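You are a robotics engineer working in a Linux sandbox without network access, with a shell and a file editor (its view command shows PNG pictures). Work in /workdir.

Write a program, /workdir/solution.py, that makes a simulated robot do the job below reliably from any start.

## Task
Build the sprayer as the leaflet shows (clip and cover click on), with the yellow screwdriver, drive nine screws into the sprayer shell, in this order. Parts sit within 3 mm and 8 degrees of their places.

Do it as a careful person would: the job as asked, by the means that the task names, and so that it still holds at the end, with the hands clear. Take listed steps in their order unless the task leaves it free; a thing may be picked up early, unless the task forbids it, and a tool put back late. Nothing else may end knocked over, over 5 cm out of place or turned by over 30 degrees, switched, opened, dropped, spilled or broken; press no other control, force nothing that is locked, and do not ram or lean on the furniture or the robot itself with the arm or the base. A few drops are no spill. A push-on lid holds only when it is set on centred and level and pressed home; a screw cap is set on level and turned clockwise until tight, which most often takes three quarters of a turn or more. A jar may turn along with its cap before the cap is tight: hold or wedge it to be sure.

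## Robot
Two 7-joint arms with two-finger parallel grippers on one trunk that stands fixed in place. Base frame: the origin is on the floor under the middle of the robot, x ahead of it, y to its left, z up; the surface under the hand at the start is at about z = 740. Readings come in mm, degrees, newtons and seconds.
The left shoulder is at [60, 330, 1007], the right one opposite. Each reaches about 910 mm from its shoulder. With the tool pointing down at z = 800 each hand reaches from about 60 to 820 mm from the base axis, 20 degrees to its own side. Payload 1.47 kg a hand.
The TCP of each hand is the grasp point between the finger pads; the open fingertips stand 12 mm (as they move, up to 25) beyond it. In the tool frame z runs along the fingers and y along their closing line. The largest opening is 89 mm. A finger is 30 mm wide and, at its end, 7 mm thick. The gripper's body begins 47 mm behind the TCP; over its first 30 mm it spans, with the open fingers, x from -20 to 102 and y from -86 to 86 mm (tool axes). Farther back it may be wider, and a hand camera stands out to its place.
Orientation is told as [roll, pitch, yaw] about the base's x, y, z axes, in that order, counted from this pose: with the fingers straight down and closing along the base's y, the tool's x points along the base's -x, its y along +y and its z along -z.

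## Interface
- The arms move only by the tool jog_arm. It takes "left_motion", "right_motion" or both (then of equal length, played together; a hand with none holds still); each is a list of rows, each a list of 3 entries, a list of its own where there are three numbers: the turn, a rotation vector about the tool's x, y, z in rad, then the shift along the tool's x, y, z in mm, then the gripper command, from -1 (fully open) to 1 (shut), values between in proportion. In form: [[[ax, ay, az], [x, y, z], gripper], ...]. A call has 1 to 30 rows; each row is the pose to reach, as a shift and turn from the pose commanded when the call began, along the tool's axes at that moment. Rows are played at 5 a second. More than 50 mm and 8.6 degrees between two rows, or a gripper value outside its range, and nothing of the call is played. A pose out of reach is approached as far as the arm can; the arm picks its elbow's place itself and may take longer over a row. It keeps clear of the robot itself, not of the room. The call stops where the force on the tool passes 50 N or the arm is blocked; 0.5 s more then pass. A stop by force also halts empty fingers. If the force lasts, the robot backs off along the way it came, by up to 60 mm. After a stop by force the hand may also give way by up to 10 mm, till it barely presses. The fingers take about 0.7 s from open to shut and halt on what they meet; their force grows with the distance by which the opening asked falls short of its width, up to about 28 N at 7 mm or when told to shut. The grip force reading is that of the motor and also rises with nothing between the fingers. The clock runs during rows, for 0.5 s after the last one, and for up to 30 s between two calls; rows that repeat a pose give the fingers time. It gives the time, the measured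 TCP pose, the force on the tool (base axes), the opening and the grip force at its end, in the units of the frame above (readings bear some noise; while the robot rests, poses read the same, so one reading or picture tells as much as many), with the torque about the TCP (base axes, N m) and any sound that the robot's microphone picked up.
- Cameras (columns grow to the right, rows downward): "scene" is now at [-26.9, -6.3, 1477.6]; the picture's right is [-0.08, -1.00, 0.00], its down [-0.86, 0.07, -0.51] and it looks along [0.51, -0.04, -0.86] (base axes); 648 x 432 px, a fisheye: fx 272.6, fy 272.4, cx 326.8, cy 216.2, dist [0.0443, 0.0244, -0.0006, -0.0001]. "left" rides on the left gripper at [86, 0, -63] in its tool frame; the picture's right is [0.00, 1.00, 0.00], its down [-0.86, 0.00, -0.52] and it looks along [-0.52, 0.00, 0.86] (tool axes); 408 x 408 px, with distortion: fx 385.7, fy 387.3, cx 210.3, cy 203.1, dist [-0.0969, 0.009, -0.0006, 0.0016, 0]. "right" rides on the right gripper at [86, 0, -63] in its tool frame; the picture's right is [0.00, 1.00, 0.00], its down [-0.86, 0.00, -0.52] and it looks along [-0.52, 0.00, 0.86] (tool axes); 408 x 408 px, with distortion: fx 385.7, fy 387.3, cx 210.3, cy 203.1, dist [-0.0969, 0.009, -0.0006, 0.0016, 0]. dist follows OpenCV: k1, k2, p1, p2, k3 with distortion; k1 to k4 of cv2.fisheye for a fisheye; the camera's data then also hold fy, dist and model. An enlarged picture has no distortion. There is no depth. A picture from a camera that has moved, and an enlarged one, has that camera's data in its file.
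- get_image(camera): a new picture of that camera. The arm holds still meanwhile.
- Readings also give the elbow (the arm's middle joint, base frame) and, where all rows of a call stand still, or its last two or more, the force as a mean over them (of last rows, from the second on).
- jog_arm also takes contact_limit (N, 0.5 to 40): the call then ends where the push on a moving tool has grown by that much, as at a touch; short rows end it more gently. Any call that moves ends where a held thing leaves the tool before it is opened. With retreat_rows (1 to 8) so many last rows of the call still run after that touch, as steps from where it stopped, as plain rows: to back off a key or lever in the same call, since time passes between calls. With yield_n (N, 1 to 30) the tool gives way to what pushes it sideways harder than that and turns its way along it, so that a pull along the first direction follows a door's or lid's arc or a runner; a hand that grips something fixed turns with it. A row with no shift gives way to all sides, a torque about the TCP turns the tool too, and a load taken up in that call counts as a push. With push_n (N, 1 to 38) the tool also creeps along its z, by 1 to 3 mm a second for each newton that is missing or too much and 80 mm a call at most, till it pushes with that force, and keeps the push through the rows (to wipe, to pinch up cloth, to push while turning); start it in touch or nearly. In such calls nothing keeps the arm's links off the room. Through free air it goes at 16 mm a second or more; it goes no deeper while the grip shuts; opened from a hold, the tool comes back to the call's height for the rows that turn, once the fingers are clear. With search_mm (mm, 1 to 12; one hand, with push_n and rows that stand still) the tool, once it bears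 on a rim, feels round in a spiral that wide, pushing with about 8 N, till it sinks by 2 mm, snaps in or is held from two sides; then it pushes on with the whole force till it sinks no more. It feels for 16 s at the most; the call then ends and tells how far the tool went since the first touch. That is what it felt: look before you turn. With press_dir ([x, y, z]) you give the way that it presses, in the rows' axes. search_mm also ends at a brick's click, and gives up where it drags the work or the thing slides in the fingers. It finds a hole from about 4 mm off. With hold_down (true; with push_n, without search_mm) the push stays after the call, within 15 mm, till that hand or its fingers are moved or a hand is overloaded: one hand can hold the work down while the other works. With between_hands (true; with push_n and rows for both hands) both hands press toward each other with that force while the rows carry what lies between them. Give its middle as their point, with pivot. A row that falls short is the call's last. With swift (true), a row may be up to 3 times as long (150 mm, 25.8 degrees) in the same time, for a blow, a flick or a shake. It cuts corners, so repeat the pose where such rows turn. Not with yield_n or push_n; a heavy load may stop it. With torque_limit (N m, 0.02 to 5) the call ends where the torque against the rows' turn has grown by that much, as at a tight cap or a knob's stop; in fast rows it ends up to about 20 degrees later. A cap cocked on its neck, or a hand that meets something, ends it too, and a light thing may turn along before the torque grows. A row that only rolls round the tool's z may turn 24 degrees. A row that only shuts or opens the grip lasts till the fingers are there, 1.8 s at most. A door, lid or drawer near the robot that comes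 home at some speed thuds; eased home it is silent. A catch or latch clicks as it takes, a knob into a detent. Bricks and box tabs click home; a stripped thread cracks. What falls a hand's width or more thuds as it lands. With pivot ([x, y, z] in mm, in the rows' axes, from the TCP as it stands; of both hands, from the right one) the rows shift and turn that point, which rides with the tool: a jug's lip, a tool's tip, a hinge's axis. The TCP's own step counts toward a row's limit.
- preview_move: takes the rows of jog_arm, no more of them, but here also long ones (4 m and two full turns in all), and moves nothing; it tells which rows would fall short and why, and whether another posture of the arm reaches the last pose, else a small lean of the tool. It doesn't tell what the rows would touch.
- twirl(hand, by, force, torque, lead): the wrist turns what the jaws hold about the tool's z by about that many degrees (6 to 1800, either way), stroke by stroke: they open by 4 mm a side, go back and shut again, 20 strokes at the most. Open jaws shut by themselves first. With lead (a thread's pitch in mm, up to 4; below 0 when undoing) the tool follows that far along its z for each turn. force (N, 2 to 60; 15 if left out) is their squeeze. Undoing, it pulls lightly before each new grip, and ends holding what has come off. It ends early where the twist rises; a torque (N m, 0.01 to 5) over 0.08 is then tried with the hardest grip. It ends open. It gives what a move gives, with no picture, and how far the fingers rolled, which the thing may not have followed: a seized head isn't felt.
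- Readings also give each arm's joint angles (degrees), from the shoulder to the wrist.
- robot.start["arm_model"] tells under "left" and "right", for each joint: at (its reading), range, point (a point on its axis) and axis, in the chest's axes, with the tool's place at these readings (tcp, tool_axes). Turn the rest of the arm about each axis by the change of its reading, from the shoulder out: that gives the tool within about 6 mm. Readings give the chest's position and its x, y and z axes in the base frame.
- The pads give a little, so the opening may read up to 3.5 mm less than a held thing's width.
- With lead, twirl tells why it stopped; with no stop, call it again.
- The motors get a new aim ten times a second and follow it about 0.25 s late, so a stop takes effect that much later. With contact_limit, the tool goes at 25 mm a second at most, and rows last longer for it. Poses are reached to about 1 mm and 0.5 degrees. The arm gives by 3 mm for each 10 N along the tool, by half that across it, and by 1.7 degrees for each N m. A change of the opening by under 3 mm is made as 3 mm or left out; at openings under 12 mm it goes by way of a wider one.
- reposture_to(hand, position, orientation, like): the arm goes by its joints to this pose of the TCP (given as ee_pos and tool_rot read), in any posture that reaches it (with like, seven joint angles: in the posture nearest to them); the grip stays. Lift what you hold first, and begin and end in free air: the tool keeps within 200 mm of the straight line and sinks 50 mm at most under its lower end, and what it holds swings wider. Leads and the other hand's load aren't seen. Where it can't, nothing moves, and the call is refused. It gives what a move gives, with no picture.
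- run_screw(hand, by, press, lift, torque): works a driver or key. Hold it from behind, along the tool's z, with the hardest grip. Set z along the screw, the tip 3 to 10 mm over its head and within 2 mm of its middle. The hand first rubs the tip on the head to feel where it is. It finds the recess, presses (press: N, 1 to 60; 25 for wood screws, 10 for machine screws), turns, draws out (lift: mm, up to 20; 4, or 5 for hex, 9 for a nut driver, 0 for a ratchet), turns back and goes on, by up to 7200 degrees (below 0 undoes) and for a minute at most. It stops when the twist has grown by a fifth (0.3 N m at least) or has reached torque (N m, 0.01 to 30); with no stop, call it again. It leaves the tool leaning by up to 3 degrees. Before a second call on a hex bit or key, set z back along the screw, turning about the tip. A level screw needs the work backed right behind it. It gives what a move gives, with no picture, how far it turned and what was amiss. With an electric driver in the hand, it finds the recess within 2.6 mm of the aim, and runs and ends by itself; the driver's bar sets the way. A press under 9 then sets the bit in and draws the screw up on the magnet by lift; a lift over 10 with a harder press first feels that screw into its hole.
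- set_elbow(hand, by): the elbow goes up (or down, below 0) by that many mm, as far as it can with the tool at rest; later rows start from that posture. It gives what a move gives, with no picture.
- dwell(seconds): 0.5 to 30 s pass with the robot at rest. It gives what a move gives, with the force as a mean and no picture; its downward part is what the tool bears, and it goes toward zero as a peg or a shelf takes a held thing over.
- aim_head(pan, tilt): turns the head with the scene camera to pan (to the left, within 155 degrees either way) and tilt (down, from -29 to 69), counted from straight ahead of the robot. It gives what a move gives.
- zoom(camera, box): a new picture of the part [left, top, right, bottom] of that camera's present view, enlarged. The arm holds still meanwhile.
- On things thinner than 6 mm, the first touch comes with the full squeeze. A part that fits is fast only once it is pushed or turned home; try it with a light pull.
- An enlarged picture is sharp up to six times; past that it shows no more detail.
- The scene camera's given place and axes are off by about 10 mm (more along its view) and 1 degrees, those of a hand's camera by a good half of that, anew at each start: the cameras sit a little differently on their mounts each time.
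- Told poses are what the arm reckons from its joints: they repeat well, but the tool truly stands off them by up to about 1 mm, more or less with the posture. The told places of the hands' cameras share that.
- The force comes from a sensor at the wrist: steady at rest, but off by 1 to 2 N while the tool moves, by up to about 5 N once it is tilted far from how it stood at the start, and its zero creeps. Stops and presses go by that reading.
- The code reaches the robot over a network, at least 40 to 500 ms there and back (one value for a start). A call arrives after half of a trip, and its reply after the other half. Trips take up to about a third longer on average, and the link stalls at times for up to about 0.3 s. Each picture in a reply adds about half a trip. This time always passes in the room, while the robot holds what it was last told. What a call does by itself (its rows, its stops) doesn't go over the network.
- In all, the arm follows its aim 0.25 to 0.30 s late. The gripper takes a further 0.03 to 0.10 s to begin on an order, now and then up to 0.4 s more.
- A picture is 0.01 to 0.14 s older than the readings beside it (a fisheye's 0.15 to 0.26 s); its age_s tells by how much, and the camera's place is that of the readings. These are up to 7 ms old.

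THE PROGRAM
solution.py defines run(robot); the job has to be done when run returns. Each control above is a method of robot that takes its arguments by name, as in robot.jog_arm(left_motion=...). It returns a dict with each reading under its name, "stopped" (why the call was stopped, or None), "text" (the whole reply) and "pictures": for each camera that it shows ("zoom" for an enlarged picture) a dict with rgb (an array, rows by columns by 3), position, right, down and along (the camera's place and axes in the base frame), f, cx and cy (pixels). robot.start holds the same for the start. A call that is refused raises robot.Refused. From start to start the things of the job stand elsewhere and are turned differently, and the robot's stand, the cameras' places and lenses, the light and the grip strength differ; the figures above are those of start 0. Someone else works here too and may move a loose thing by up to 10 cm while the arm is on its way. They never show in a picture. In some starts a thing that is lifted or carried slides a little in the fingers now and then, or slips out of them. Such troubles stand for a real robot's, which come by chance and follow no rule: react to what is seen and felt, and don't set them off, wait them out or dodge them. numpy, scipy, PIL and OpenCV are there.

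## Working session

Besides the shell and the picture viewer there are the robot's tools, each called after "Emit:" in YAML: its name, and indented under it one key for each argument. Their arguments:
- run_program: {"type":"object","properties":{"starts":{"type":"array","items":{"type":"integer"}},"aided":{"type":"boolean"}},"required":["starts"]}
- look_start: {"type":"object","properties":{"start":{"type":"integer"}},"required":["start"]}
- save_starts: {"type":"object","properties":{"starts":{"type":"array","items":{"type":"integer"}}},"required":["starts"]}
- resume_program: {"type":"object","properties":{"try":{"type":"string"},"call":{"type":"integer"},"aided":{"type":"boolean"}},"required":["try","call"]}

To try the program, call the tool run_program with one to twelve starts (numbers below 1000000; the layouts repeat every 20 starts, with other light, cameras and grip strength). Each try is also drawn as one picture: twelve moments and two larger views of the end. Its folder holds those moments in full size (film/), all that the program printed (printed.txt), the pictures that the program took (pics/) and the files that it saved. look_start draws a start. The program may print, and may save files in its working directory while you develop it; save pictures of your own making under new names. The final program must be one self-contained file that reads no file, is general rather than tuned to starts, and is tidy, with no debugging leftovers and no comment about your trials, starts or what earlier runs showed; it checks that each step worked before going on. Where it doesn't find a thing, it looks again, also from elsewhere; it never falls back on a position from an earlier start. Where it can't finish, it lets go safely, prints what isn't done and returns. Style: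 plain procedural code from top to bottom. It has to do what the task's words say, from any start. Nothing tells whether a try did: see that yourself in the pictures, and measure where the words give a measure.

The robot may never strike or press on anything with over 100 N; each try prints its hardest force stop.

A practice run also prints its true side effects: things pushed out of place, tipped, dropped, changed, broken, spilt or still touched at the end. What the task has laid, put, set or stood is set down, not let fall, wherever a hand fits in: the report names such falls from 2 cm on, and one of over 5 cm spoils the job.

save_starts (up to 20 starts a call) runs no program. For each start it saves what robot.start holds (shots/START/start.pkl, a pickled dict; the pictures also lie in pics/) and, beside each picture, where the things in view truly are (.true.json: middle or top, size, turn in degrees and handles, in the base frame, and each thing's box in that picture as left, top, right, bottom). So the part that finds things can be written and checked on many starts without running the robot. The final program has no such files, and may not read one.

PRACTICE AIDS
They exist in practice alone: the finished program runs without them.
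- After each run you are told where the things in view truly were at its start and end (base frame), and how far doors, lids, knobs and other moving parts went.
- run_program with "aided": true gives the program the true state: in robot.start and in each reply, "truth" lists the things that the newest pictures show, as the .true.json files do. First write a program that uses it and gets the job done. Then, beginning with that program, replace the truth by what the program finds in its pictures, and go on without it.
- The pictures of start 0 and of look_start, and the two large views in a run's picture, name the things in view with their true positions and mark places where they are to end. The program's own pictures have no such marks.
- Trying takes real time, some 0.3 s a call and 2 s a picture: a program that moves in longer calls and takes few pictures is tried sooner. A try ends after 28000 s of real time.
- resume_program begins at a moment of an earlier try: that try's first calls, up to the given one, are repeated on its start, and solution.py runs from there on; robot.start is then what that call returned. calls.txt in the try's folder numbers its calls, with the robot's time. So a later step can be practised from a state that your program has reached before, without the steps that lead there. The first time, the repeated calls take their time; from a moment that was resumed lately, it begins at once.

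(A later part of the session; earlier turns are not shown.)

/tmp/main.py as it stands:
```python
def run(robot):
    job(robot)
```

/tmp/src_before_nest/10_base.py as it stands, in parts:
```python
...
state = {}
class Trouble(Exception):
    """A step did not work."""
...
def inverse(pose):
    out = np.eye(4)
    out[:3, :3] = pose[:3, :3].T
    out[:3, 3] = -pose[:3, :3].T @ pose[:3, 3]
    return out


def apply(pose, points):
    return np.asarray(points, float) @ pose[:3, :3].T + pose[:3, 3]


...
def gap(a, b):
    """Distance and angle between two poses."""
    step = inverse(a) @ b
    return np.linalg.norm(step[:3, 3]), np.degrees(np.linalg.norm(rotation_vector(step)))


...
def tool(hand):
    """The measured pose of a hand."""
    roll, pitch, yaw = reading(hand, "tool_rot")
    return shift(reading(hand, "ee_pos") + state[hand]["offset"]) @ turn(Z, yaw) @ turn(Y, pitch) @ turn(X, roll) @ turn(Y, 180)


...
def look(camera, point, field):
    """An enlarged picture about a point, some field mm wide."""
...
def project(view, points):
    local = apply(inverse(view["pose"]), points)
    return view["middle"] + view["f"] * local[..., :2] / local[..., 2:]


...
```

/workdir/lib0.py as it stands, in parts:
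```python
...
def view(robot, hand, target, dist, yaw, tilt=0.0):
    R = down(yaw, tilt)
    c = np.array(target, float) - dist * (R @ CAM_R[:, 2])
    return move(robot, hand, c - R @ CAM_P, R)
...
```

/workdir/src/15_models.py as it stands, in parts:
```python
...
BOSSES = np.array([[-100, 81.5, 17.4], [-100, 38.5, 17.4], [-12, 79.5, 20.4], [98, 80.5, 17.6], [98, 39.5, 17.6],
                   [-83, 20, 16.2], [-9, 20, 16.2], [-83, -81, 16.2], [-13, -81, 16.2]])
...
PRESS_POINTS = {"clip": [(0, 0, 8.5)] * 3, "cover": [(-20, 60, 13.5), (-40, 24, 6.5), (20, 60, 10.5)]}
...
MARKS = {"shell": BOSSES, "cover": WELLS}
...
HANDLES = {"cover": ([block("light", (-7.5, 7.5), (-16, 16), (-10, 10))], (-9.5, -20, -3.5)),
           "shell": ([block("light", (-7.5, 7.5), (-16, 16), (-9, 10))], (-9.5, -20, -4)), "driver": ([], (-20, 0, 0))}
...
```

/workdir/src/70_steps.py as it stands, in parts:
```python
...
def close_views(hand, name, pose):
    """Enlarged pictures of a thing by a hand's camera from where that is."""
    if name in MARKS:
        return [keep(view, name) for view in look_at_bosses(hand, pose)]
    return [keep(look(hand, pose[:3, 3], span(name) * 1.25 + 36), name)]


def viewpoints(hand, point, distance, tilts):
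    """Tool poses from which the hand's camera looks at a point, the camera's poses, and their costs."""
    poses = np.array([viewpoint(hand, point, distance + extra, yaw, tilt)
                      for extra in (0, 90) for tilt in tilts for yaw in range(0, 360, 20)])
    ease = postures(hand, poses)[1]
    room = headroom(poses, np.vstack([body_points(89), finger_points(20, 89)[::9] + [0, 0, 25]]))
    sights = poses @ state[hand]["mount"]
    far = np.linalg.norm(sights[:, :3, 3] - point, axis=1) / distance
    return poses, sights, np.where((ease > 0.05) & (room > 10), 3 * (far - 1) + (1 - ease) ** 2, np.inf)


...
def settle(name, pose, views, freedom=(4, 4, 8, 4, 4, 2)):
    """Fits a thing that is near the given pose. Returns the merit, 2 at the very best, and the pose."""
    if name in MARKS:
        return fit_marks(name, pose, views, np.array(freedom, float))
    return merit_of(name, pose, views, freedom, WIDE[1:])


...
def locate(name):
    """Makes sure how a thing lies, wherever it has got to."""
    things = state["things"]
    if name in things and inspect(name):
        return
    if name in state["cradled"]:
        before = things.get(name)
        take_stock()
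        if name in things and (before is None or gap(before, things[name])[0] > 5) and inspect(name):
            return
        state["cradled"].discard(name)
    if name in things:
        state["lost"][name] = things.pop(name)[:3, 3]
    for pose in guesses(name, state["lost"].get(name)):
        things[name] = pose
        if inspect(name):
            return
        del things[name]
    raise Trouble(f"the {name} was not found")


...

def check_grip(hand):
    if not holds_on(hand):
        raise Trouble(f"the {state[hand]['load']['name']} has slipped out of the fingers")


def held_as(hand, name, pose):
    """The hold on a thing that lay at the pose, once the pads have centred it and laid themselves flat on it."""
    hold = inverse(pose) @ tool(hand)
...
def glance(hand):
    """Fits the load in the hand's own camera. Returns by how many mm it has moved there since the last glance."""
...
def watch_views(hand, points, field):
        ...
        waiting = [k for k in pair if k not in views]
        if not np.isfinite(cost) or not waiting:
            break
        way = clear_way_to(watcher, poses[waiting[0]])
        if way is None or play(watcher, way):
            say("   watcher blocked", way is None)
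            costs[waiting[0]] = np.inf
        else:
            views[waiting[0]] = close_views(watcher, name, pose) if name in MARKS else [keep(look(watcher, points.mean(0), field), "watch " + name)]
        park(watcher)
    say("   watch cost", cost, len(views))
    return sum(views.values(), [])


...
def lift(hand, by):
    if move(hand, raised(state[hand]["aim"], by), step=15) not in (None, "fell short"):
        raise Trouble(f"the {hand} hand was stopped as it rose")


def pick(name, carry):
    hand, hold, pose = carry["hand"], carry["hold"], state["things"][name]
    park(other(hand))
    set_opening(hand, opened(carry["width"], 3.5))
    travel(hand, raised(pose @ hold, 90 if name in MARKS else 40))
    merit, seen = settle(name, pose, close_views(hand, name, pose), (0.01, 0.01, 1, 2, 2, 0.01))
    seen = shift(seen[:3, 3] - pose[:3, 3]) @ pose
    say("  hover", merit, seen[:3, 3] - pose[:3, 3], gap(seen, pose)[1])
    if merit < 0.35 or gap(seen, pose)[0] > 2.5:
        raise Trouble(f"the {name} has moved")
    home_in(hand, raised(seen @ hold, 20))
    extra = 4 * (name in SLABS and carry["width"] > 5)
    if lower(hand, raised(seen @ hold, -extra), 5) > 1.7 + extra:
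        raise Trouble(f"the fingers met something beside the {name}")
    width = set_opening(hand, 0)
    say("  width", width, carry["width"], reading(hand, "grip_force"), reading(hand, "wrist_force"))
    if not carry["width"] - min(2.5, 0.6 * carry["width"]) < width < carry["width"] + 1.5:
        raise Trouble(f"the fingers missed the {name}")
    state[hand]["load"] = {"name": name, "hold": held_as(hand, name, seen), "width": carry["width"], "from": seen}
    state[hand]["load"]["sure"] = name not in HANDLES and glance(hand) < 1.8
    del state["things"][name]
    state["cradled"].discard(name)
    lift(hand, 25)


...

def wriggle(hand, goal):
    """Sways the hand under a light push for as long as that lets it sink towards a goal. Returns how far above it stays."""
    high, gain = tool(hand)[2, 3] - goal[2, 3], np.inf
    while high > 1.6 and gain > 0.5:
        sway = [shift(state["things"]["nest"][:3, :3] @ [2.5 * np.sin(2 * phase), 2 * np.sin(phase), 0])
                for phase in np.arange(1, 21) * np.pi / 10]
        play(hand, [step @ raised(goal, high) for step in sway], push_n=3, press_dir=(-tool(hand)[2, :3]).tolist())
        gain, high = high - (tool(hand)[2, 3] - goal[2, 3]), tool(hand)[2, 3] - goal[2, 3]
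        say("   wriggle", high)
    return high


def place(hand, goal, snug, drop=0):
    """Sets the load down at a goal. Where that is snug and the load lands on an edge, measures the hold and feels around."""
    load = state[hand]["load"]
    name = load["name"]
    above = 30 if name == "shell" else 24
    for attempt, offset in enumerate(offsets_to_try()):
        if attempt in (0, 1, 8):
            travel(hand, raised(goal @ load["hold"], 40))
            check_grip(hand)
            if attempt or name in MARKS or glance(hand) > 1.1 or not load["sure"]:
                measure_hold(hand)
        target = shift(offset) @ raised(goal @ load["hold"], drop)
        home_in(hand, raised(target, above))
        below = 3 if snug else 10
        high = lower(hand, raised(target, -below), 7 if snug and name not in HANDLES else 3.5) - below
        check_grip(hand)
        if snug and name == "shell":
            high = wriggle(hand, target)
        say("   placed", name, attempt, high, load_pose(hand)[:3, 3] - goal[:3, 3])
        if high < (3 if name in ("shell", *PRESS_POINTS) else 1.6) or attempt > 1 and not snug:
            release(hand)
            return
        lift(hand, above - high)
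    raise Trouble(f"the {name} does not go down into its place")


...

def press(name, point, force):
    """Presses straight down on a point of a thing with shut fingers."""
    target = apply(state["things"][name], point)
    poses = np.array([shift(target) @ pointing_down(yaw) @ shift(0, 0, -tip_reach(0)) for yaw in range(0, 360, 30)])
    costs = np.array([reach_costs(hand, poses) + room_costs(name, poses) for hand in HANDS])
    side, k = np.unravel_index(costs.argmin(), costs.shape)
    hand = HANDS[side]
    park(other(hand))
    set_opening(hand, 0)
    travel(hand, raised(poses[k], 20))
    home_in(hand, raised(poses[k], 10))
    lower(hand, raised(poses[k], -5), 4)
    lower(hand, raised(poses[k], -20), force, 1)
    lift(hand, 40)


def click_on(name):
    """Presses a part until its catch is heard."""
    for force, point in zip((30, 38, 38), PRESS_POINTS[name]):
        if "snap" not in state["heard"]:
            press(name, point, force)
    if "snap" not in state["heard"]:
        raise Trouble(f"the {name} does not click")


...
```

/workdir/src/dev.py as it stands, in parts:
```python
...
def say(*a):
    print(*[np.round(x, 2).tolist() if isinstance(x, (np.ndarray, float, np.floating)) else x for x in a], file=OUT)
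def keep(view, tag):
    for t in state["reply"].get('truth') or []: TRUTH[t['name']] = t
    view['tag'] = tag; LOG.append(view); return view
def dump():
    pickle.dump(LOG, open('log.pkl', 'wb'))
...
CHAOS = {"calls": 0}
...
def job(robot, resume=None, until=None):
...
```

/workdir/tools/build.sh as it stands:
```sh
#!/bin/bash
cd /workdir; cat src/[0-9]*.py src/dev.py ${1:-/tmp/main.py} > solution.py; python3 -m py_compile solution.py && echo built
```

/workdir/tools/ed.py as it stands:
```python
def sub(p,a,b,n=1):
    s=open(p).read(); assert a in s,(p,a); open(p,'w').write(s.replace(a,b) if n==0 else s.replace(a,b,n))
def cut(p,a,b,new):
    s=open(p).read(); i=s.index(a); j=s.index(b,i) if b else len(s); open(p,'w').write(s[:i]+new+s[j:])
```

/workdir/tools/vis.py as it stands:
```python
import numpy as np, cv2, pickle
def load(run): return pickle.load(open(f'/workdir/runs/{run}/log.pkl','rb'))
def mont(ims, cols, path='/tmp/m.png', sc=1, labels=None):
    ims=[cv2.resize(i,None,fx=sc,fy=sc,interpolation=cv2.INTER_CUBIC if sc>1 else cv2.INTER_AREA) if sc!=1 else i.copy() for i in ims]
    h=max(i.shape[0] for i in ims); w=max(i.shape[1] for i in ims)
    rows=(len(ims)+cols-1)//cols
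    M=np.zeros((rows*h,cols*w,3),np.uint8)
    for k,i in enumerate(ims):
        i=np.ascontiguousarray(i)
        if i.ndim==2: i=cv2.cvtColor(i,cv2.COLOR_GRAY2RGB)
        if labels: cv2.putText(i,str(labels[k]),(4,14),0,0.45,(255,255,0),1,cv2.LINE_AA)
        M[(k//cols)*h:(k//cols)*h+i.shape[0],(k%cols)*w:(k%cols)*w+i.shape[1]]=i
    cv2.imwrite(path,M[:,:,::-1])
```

View /tmp/m.png

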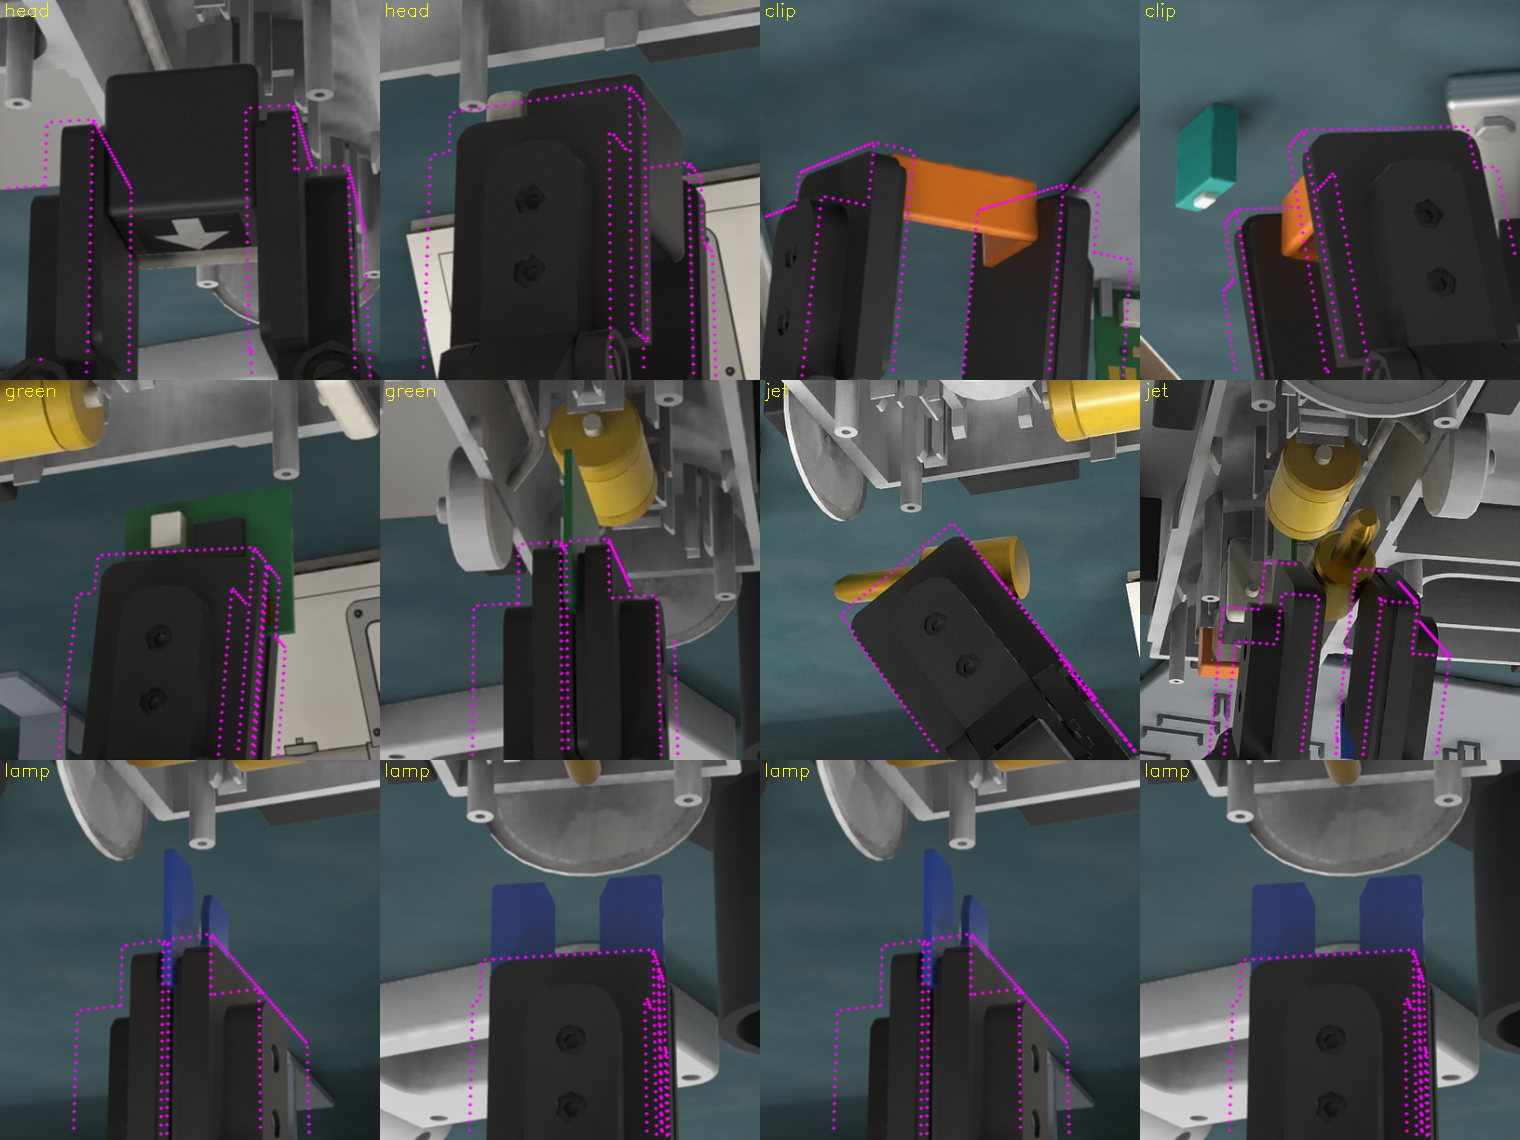

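```bash
cd /workdir; for f in runs/02[78]_*/out.txt runs/03[24]_*/out.txt; do echo $f $(awk '/===== clip/,/===== filter/' $f | grep "seated clip\|HEARD\|placed clip" | sed 's/.*HEARD/HEARD/' | awk '{if($1=="seated")print "z="$7; else if($1=="placed") print "placed="$4; else print $2}' | tr -d ']'); done; grep -h "reposture" runs/034_*/out.txt | cut -d'[' -f1-2 | awk '{print $2,$3,$4,$5}' | tr '\n' ';' | cut -c1-3000
```

```text
runs/027_start0/out.txt placed=-0.7 placed=0.7 z=1.47 snap z=-0.2
runs/028_start2/out.txt placed=-0.35 placed=0.15 z=1.03 snap z=0.28
runs/028_start4/out.txt placed=-0.4 placed=1.75 z=1.34 snap z=0.57
runs/028_start5/out.txt placed=-0.4 placed=0.39 z=1.15 snap z=-0.09
runs/028_start6/out.txt placed=-0.6 placed=1.75 z=2.12 snap z=0.25
runs/028_start7/out.txt placed=-0.6 placed=2.46 z=1.62 snap z=0.72
runs/028_start8/out.txt placed=0.84 placed=-0.65 z=1.4 snap z=0.45
runs/032_start1/out.txt placed=-0.3 placed=2.07 z=2.67 placed=2.69 z=1.81 snap z=0.33
runs/032_start9/out.txt placed=0.24 placed=-0.47 z=1.35 snap z=0.29
runs/034_start1/out.txt placed=-0.42 placed=1.41 z=1.54 snap z=0.09
runs/034_start10/out.txt placed=2.35 placed=0.87 placed=0.98 placed=1.67 z=2.06 snap z=1.66
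runs/034_start3/out.txt snap placed=3.51 pop placed=17.34 placed=16.44 placed=11.94 placed=1.34 z=2.79 z=2.04
runs/034_start9/out.txt placed=-1.44 placed=-0.08 z=1.41 snap z=-0.13
left [-100.4, -24.5, 84.4,;left [113.8, 36.7, -113.1,;right [-70.9, -34.3, 108.7,;right [73.9, -91.7, -37.9,;right [10.2, 37.6, 52.9,;left [159.1, -53.2, -95.1,;left [102.0, -61.6, -68.6,;left [69.4, 17.7, -58.9,;left [136.7, -36.6, -119.9,;right [-20.9, 35.1, 57.6,;left [36.0, -59.9, -42.2,;right [54.5, 39.3, -48.7,;left [32.4, -57.6, -41.4,;left [-14.5, -21.6, 67.1,;left [70.4, -25.6, -49.2,;left [61.1, 35.2, -49.9,;right [55.9, -76.8, -43.1,;right [-62.1, -28.0, 118.7,;left [157.5, -42.8, -130.4,;left [18.3, -45.5, 61.1,;left [47.8, -0.9, -48.0,;left [58.8, 29.9, -54.3,;right [-119.6, -42.1, 110.5,;right [-19.8, 37.2, 49.2,;left [60.5, 3.3, -61.4,;right [13.1, 13.0, -49.8,;left [18.3, 7.0, 53.5,;left [94.5, 37.5, -55.4,;right [76.2, -38.3, -46.1,;left [59.6, 34.5, -47.0,;left [101.7, 7.4, -56.0,;right [-132.9, -30.5, 134.4,;left [50.3, 49.3, -45.8,;right [-47.6, 31.4, 48.3,;right [37.5, -23.5, -55.2,;right [117.6, 14.0, -62.0,;left [68.3, 53.9, -52.0,;right [30.4, 42.0, 46.2,;left [65.9, 19.1, -47.6,;right [18.8, -27.9, 47.8,;right [42.1, 19.5, -50.2,;right [11.2, -32.4, 54.5,;right [42.0, 19.6, -50.0,;left [-1.0, 6.1, 54.5,;
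```

```bash
cd /workdir; python3 - <<'E'
exec(open('/workdir/tools/ed.py').read())
p='src/70_steps.py'
sub(p,'''def viewpoints(hand, point''','''def anchored(views):
    """The views that a hand has just taken, shifted so that the housing shows just where it is known to be."""
    name = "cover" if "cover" in state["done"] else "shell"
    if name not in state["things"]:
        return views
    pose = state["things"][name]
    merit, seen = settle(name, pose, [keep(look(views[0]["camera"], pose[:3, 3], 260), "anchor")], (0.1, 0.1, 0.1, 3, 3, 3))
    say("   anchor", views[0]["camera"], merit, seen[:3, 3] - pose[:3, 3], gap(pose, seen)[1])
    return [dict(view, pose=pose @ inverse(seen) @ view["pose"]) for view in views] if merit > 0.7 else views


def viewpoints(hand, point''')
sub(p,'''            views[waiting[0]] = close_views(watcher, name, pose) if name in MARKS else [keep(look(watcher, points.mean(0), field), "watch " + name)]
''','''            views[waiting[0]] = anchored(close_views(watcher, name, pose) if name in MARKS else [keep(look(watcher, points.mean(0), field), "watch " + name)])
''')
sub(p,'''    check_grip(hand)
    if not views:
        return
''','''    check_grip(hand)
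    if not views:
        return
    if name not in HANDLES:
        views += anchored(close_views(hand, name, pose))
    keep({"views": views, "pose": pose, "load": dict(load), "tool": tool(hand), "things": dict(state["things"])}, "measure")
''')
sub(p,'''        if high < (3 if name in ("shell", *PRESS_POINTS) else 1.6) or attempt > 1 and not snug:''',
'''        if high < (3 if name in ("shell", *PRESS_POINTS) else 1.6) or clicked() or attempt > 1 and not snug:''')
sub(p,'''def wriggle(hand''','''def clicked():
    """Whether a catch has been heard to take since the last pick, and has not come undone again."""
    return state["heard"].rfind("snap") > state["heard"].rfind("pop")


def wriggle(hand''')
sub(p,'''        if "snap" not in state["heard"]:
            press(name, point, force)
    if "snap" not in state["heard"]:
        raise Trouble(f"the {name} does not click")
''','''        press(name, point, force)
        if clicked():
            return
    raise Trouble(f"the {name} does not click")
''')
sub(p,'''        pick(name, carry)
        state["heard"] = ""
''','''        pick(name, carry)
''')
sub(p,'''    state["cradled"].discard(name)
    lift(hand, 25)
''','''    state["cradled"].discard(name)
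    state["heard"] = ""
    lift(hand, 25)
''')
sub(p,'''glance(hand) > 1.1 or not load["sure"]:''','''glance(hand) > 1.1 or not load["sure"] or CHAOS.get("measure"):''')
E
cat > /tmp/e4.py <<'E'
def run(robot):
    CHAOS["measure"] = True
    job(robot)
E
tools/build.sh /tmp/e4.py
```

```text
built
```

Emit:
run_program:
  starts: [11,12]

```text
start 11: the program ran to its end; ended at 1611 s after 900 calls; force stops 0; side effects: none; picture: runs/035_start11/film.png
truly, at the start (base frame, mm): pump motor middle [519.0, 295.0, 760.0], turned -106.0 degrees; pump head middle [628.0, 152.0, 753.0], turned -36.0 degrees; green circuit board middle [505.0, 160.0, 763.0], turned -95.0 degrees; line filter middle [452.0, 301.0, 758.0], turned -106.0 degrees; brass jet middle [446.0, 230.0, 755.0], turned 86.0 degrees; blue lamp board middle [440.0, 161.0, 761.0], turned -95.0 degrees; red contact middle [400.0, 259.0, 762.0], turned -95.0 degrees; black contact middle [351.0, 263.0, 762.0], turned -95.0 degrees; sprayer cell middle [379.0, 317.0, 757.0], turned -95.0 degrees; orange motor clip middle [365.0, 412.0, 746.0], turned -112.0 degrees; sprayer cover middle [540.0, -395.0, 753.0], turned 10.0 degrees; yellow screwdriver middle [484.0, -218.0, 757.0], turned -105.0 degrees; sprayer shell middle [503.0, -50.0, 771.0], turned -90.0 degrees; grey parts board middle [436.0, 234.0, 749.0], turned -95.0 degrees; leaflet middle [774.0, 88.0, 873.0], turned -93.0 degrees
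truly, at the end (base frame, mm): pump motor middle [563.0, 27.0, 778.0], turned -74.0 degrees; pump head middle [563.0, -8.0, 778.0], turned -90.0 degrees; green circuit board middle [561.0, -47.0, 777.0], turned -90.0 degrees; line filter middle [564.0, -88.0, 778.0], turned -77.0 degrees; brass jet middle [563.0, -133.0, 778.0], turned 31.0 degrees; blue lamp board middle [563.0, -140.0, 781.0], turned -90.0 degrees; red contact middle [509.0, 25.0, 777.0], turned -90.0 degrees; black contact middle [437.0, 25.0, 777.0], turned -90.0 degrees; sprayer cell middle [474.0, 26.0, 780.0], turned -90.0 degrees; orange motor clip middle [563.0, 27.0, 784.0], turned -90.0 degrees; sprayer cover middle [503.0, -49.0, 791.0], turned -90.0 degrees; yellow screwdriver middle [483.0, -219.0, 757.0], turned -105.0 degrees; sprayer shell middle [503.0, -50.0, 771.0], turned -90.0 degrees; grey parts board middle [436.0, 234.0, 749.0], turned -95.0 degrees

start 12: the program ran to its end; ended at 1338 s after 872 calls; force stops 0; side effects: none; picture: runs/035_start12/film.png
truly, at the start (base frame, mm): pump motor middle [545.0, 270.0, 760.0], turned -98.0 degrees; pump head middle [367.0, 337.0, 756.0], turned 50.0 degrees; green circuit board middle [537.0, 134.0, 763.0], turned -93.0 degrees; line filter middle [478.0, 273.0, 758.0], turned -98.0 degrees; brass jet middle [475.0, 202.0, 755.0], turned 87.0 degrees; blue lamp board middle [471.0, 133.0, 761.0], turned -93.0 degrees; red contact middle [428.0, 229.0, 762.0], turned -93.0 degrees; black contact middle [378.0, 232.0, 762.0], turned -93.0 degrees; sprayer cell middle [405.0, 287.0, 757.0], turned -93.0 degrees; teal micro switch middle [569.0, 213.0, 756.0], turned 112.0 degrees; sprayer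 cover middle [475.0, -418.0, 753.0], turned -104.0 degrees; yellow screwdriver middle [713.0, -312.0, 757.0], turned 129.0 degrees; sprayer shell middle [503.0, -100.0, 771.0], turned -90.0 degrees; grey parts board middle [465.0, 206.0, 749.0], turned -93.0 degrees; leaflet middle [801.0, 5.0, 873.0], turned -98.0 degrees
truly, at the end (base frame, mm): pump motor middle [563.0, -23.0, 778.0], turned -50.0 degrees; pump head middle [562.0, -58.0, 778.0], turned -90.0 degrees; green circuit board middle [561.0, -97.0, 777.0], turned -90.0 degrees; line filter middle [564.0, -138.0, 778.0], turned -51.0 degrees; brass jet middle [563.0, -183.0, 778.0], turned 38.0 degrees; blue lamp board middle [563.0, -190.0, 781.0], turned -90.0 degrees; red contact middle [508.0, -24.0, 777.0], turned -90.0 degrees; black contact middle [437.0, -25.0, 777.0], turned -90.0 degrees; sprayer cell middle [473.0, -24.0, 780.0], turned -90.0 degrees; teal micro switch middle [524.0, -62.0, 780.0], turned -90.0 degrees; sprayer cover middle [503.0, -99.0, 791.0], turned -90.0 degrees; yellow screwdriver middle [712.0, -311.0, 757.0], turned 129.0 degrees; sprayer shell middle [503.0, -100.0, 771.0], turned -90.0 degrees
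```

```bash
cd /workdir; python tools/summ.py 035 | cut -c1-200; grep -h "anchor\|   watch [a-z]* [0-9.]* slid\|placed\|seated clip" runs/035_start11/out.txt | cut -d'[' -f1-3 | cut -c1-120
```

```text
## 035_start11
   head | watch cost 6.33 3
   clip | plan clip left False 6.99 31.6 0.0 hold 
   clip | watch cost 3.97 3
   screws | well 3 1 depth 1.82
   screws | well 3 2 depth 3.92
   screws | watch cost 2.86 4
   screws | DONE ['screws'] 1610.4 175.37
   screws min 0.36
## 035_start12
   clip | plan clip left False 6.36 31.6 0.0 hold 
   screws | inspect driver right 1.37 [712.54, -311.93, 757.17] [-141.11, -0.28, 0.0] moved [1.31, 0.14] ground 
   screws | well 1 1 depth 7.67
   screws | well 3 1 depth 6.45
   screws | watch cost inf 0
   screws | DONE ['screws'] 1337.6 174.83
   screws min 0.31
   anchor right 0.8 [2.2, -0.64, -1.03] 0.06
   anchor right 0.4 [-11.53, 17.98, -13.64] 0.04
   anchor left 0.4 [2.95, 3.25, 5.15] 0.01
   watch motor 0.92 slid 0.59 [0.5, 0.17, -0.25] [0.06, 0.46, 0.46] 
   placed motor 0 -0.63 [0.0, 0.2, -0.63]
   anchor right 1.2 [0.04, 0.63, 0.05] 0.1
   anchor right 2 [0.57, -0.4, -0.23] 0.11
   anchor right 0.4 [1.9, -1.82, -4.09] 7.03
   anchor left 0.8 [0.74, 0.05, 0.62] 0.01
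   watch head 0.8 slid 0.98 [-0.53, 0.53, -0.63] [0.28, -0.67, 0.23] 
   placed head 0 -0.82 [0.42, -0.31, -0.83]
   anchor right 0.0 [0.0, 0.0, 0.0] 0.0
   anchor right 0.8 [0.52, 0.48, 0.45] 0.0
   anchor left 0.0 [0.0, 0.0, 0.0] 0.0
   watch clip 0.88 slid 1.64 [-0.46, -0.51, -1.57] [-1.09, 1.88, -0.09] 
   placed clip 0 1.92 [-0.12, -0.54, 1.92]
   anchor left 0.4 [16.1, 20.92, 15.56] 0.04
   anchor left 2.0 [0.31, -0.06, 0.68] 0.05
   anchor left 1.2 [0.18, 0.31, 0.25] 0.0
   anchor right 1.2 [1.03, 0.29, 0.18] 0.01
   watch clip 0.96 slid 1.97 [1.34, 1.19, -0.8] [-1.19, -0.03, 0.64] 
   placed clip 0 1.48 [0.18, 0.32, 1.53]
 seated clip right 1.84 [-0.52, 0.89, 1.76] [0.13, -0.25, -0.02]
 seated clip right 1.9 [0.04, 0.46, 0.02] [0.11, 1.0, -0.61]
   anchor right 0.8 [-5.41, 0.69, 0.94] 4.1
   anchor right 0.4 [5.91, -4.83, 13.84] 4.62
   anchor left 1.2 [0.5, 0.44, 0.25] 0.02
   watch filter 0.74 slid 0.94 [-0.45, -0.65, -0.27] [0.72, 2.44, 0.37] 
   placed filter 0 -0.85 [0.0, -0.63, -0.86]
   anchor right 0.4 [7.75, 5.24, -10.34] 1.82
   anchor right 0.8 [0.24, 0.56, 0.06] 0.01
   anchor left 1.2 [-0.14, -0.07, -0.1] 0.06
   watch green 0.98 slid 1.09 [0.53, -0.3, -0.93] [0.06, 0.21, -0.52] 
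   placed green 0 -0.66 [0.53, -0.55, -0.67]
   anchor right 0.0 [5.57, 2.1, 7.42] 0.03
   anchor right 0.8 [0.08, 0.33, 0.51] 0.01
   anchor left 0.4 [-8.89, -29.76, -3.58] 0.01
   watch jet 0.91 slid 1.23 [0.05, -0.58, 1.05] [-0.13, 0.36, -0.25] 
   placed jet 0 -0.61 [0.45, -0.31, -0.61]
   anchor left 0.4 [27.44, -0.95, -10.07] 2.65
   anchor left 1.2 [-1.22, -1.31, -1.78] 0.75
   anchor right 0.4 [-0.28, -0.2, -0.26] 0.0
   watch lamp 0.67 slid 0.61 [0.26, 0.54, 0.04] [-0.15, -0.34, -0.55] 
   placed lamp 0 -0.31 [-0.24, -0.03, -0.31]
   anchor left 0.8 [-0.86, -0.4, -0.02] 0.0
   anchor left 1.6 [-0.66, 0.8, 0.42] 0.01
   anchor right 0.8 [-0.11, 0.11, -0.14] 0.07
   watch black 0.9 slid 1.13 [0.88, 0.68, 0.04] [-0.03, -0.44, 1.25] 
   placed black 0 0.23 [0.2, -0.15, 0.25]
   anchor left 0.8 [-0.65, -0.61, 0.06] 0.05
   anchor left 1.2 [-0.69, -0.09, -0.07] 0.01
   anchor right 1.2 [0.07, 0.16, 0.11] 0.05
   watch red 0.98 slid 0.47 [0.38, 0.14, 0.12] [-0.33, -0.83, 1.25] 
   placed red 0 0.08 [-0.29, 0.54, 0.06]
   anchor right 0.4 [8.31, -2.62, -5.75] 0.1
   anchor right 1.2 [0.41, 0.8, 0.02] 0.05
   anchor left 1.2 [-0.06, 0.37, 0.31] 0.04
   watch cell 0.92 slid 0.39 [0.03, -0.35, -0.04] [0.23, 0.02, 0.02] 
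   placed cell 0 -0.9 [0.1, -0.05, -0.9]
   anchor right 0.0 [-28.58, -2.83, 24.04] 0.03
   anchor right 0.0 [-0.12, 0.31, -19.56] 0.04
   anchor left 1.6 [-0.38, 0.14, 0.65] 0.11
   watch switch 0.74 slid 1.24 [0.87, -0.3, -0.47] [-0.41, -2.28, -0.01] 
   placed switch 0 -0.18 [0.08, -0.11, -0.17]
   anchor left 0.4 [4.84, 0.91, -3.87] 0.11
   anchor left 0.8 [-0.33, 0.4, 0.04] 0.03
   watch cover 0.72 slid 0.95 [-0.68, 0.31, 0.37] [-0.04, -0.19, -0.0] 
   placed cover 0 1.92 [0.08, -0.28, 1.91]
   anchor right 2 [-0.36, 0.36, 0.38] 0.05
   anchor right 0.8 [0.49, -2.89, 4.23] 0.27
   watch driver 0.64 slid 2.43 [-2.03, -0.88, 1.04] [-0.76, 0.82, 0.09] 
   anchor right 0.4 [-0.68, 0.37, 0.91] 0.0
   anchor right 1.6 [-0.58, -1.44, 1.82] 0.15
   watch driver 0.64 slid 2.19 [-1.23, -2.04, -0.25] [-0.25, -1.36, 0.79] 
   anchor right 2.0 [-0.83, -0.31, 1.06] 0.1
   anchor right 0.4 [-1.18, 0.27, 0.92] 0.0
   watch driver 0.63 slid 2.11 [1.51, 1.54, -0.47] [-0.12, -0.18, -0.51] 
   anchor right 1.6 [-0.43, -0.4, 1.17] 0.11
   anchor right 0.8 [-0.34, 0.0, -0.32] 0.93
   anchor right 1.2 [-0.31, -0.11, 1.07] 0.08
   anchor right 0.0 [0.0, 0.0, 0.0] 0.0
   watch driver 0.68 slid 2.8 [2.36, 0.79, 1.86] [-0.46, 1.41, -0.27] 
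   placed driver 0 1.53 [-0.39, 0.0, 1.49]
```

```bash
cd /workdir; cat > /tmp/a.py <<'E'
exec(open('/workdir/tools/lib.py').read())
data=[]
for d in sorted(glob.glob('runs/035_*')):
    L=pickle.load(open(d+'/log.pkl','rb'))
    pend=[]
    for v in L:
        if v['tag']=='anchor': pend.append(v)
        if v['tag']=='measure': data.append((d[5:],v,pend)); pend=[]
pickle.dump(data,open('/tmp/a.pkl','wb'))
tiles=[]
for d,m,A in data[:2]+data[4:6]+data[11:12]:
    for v in A[:3]:
        im=v['rgb'].copy()
        for q in project(v,apply(m['things']['shell'],BOSSES)): cv2.circle(im,tuple(int(x) for x in q),9,(255,0,255),1,cv2.LINE_AA)
        tiles.append(im)
tiles=tiles[:12]
im=np.vstack([np.hstack(tiles[i:i+4]) for i in range(0,len(tiles),4)])
cv2.imwrite('/tmp/m.png',im[:,:,::-1])
E
python3 /tmp/a.py
```

```text
(no output)
```

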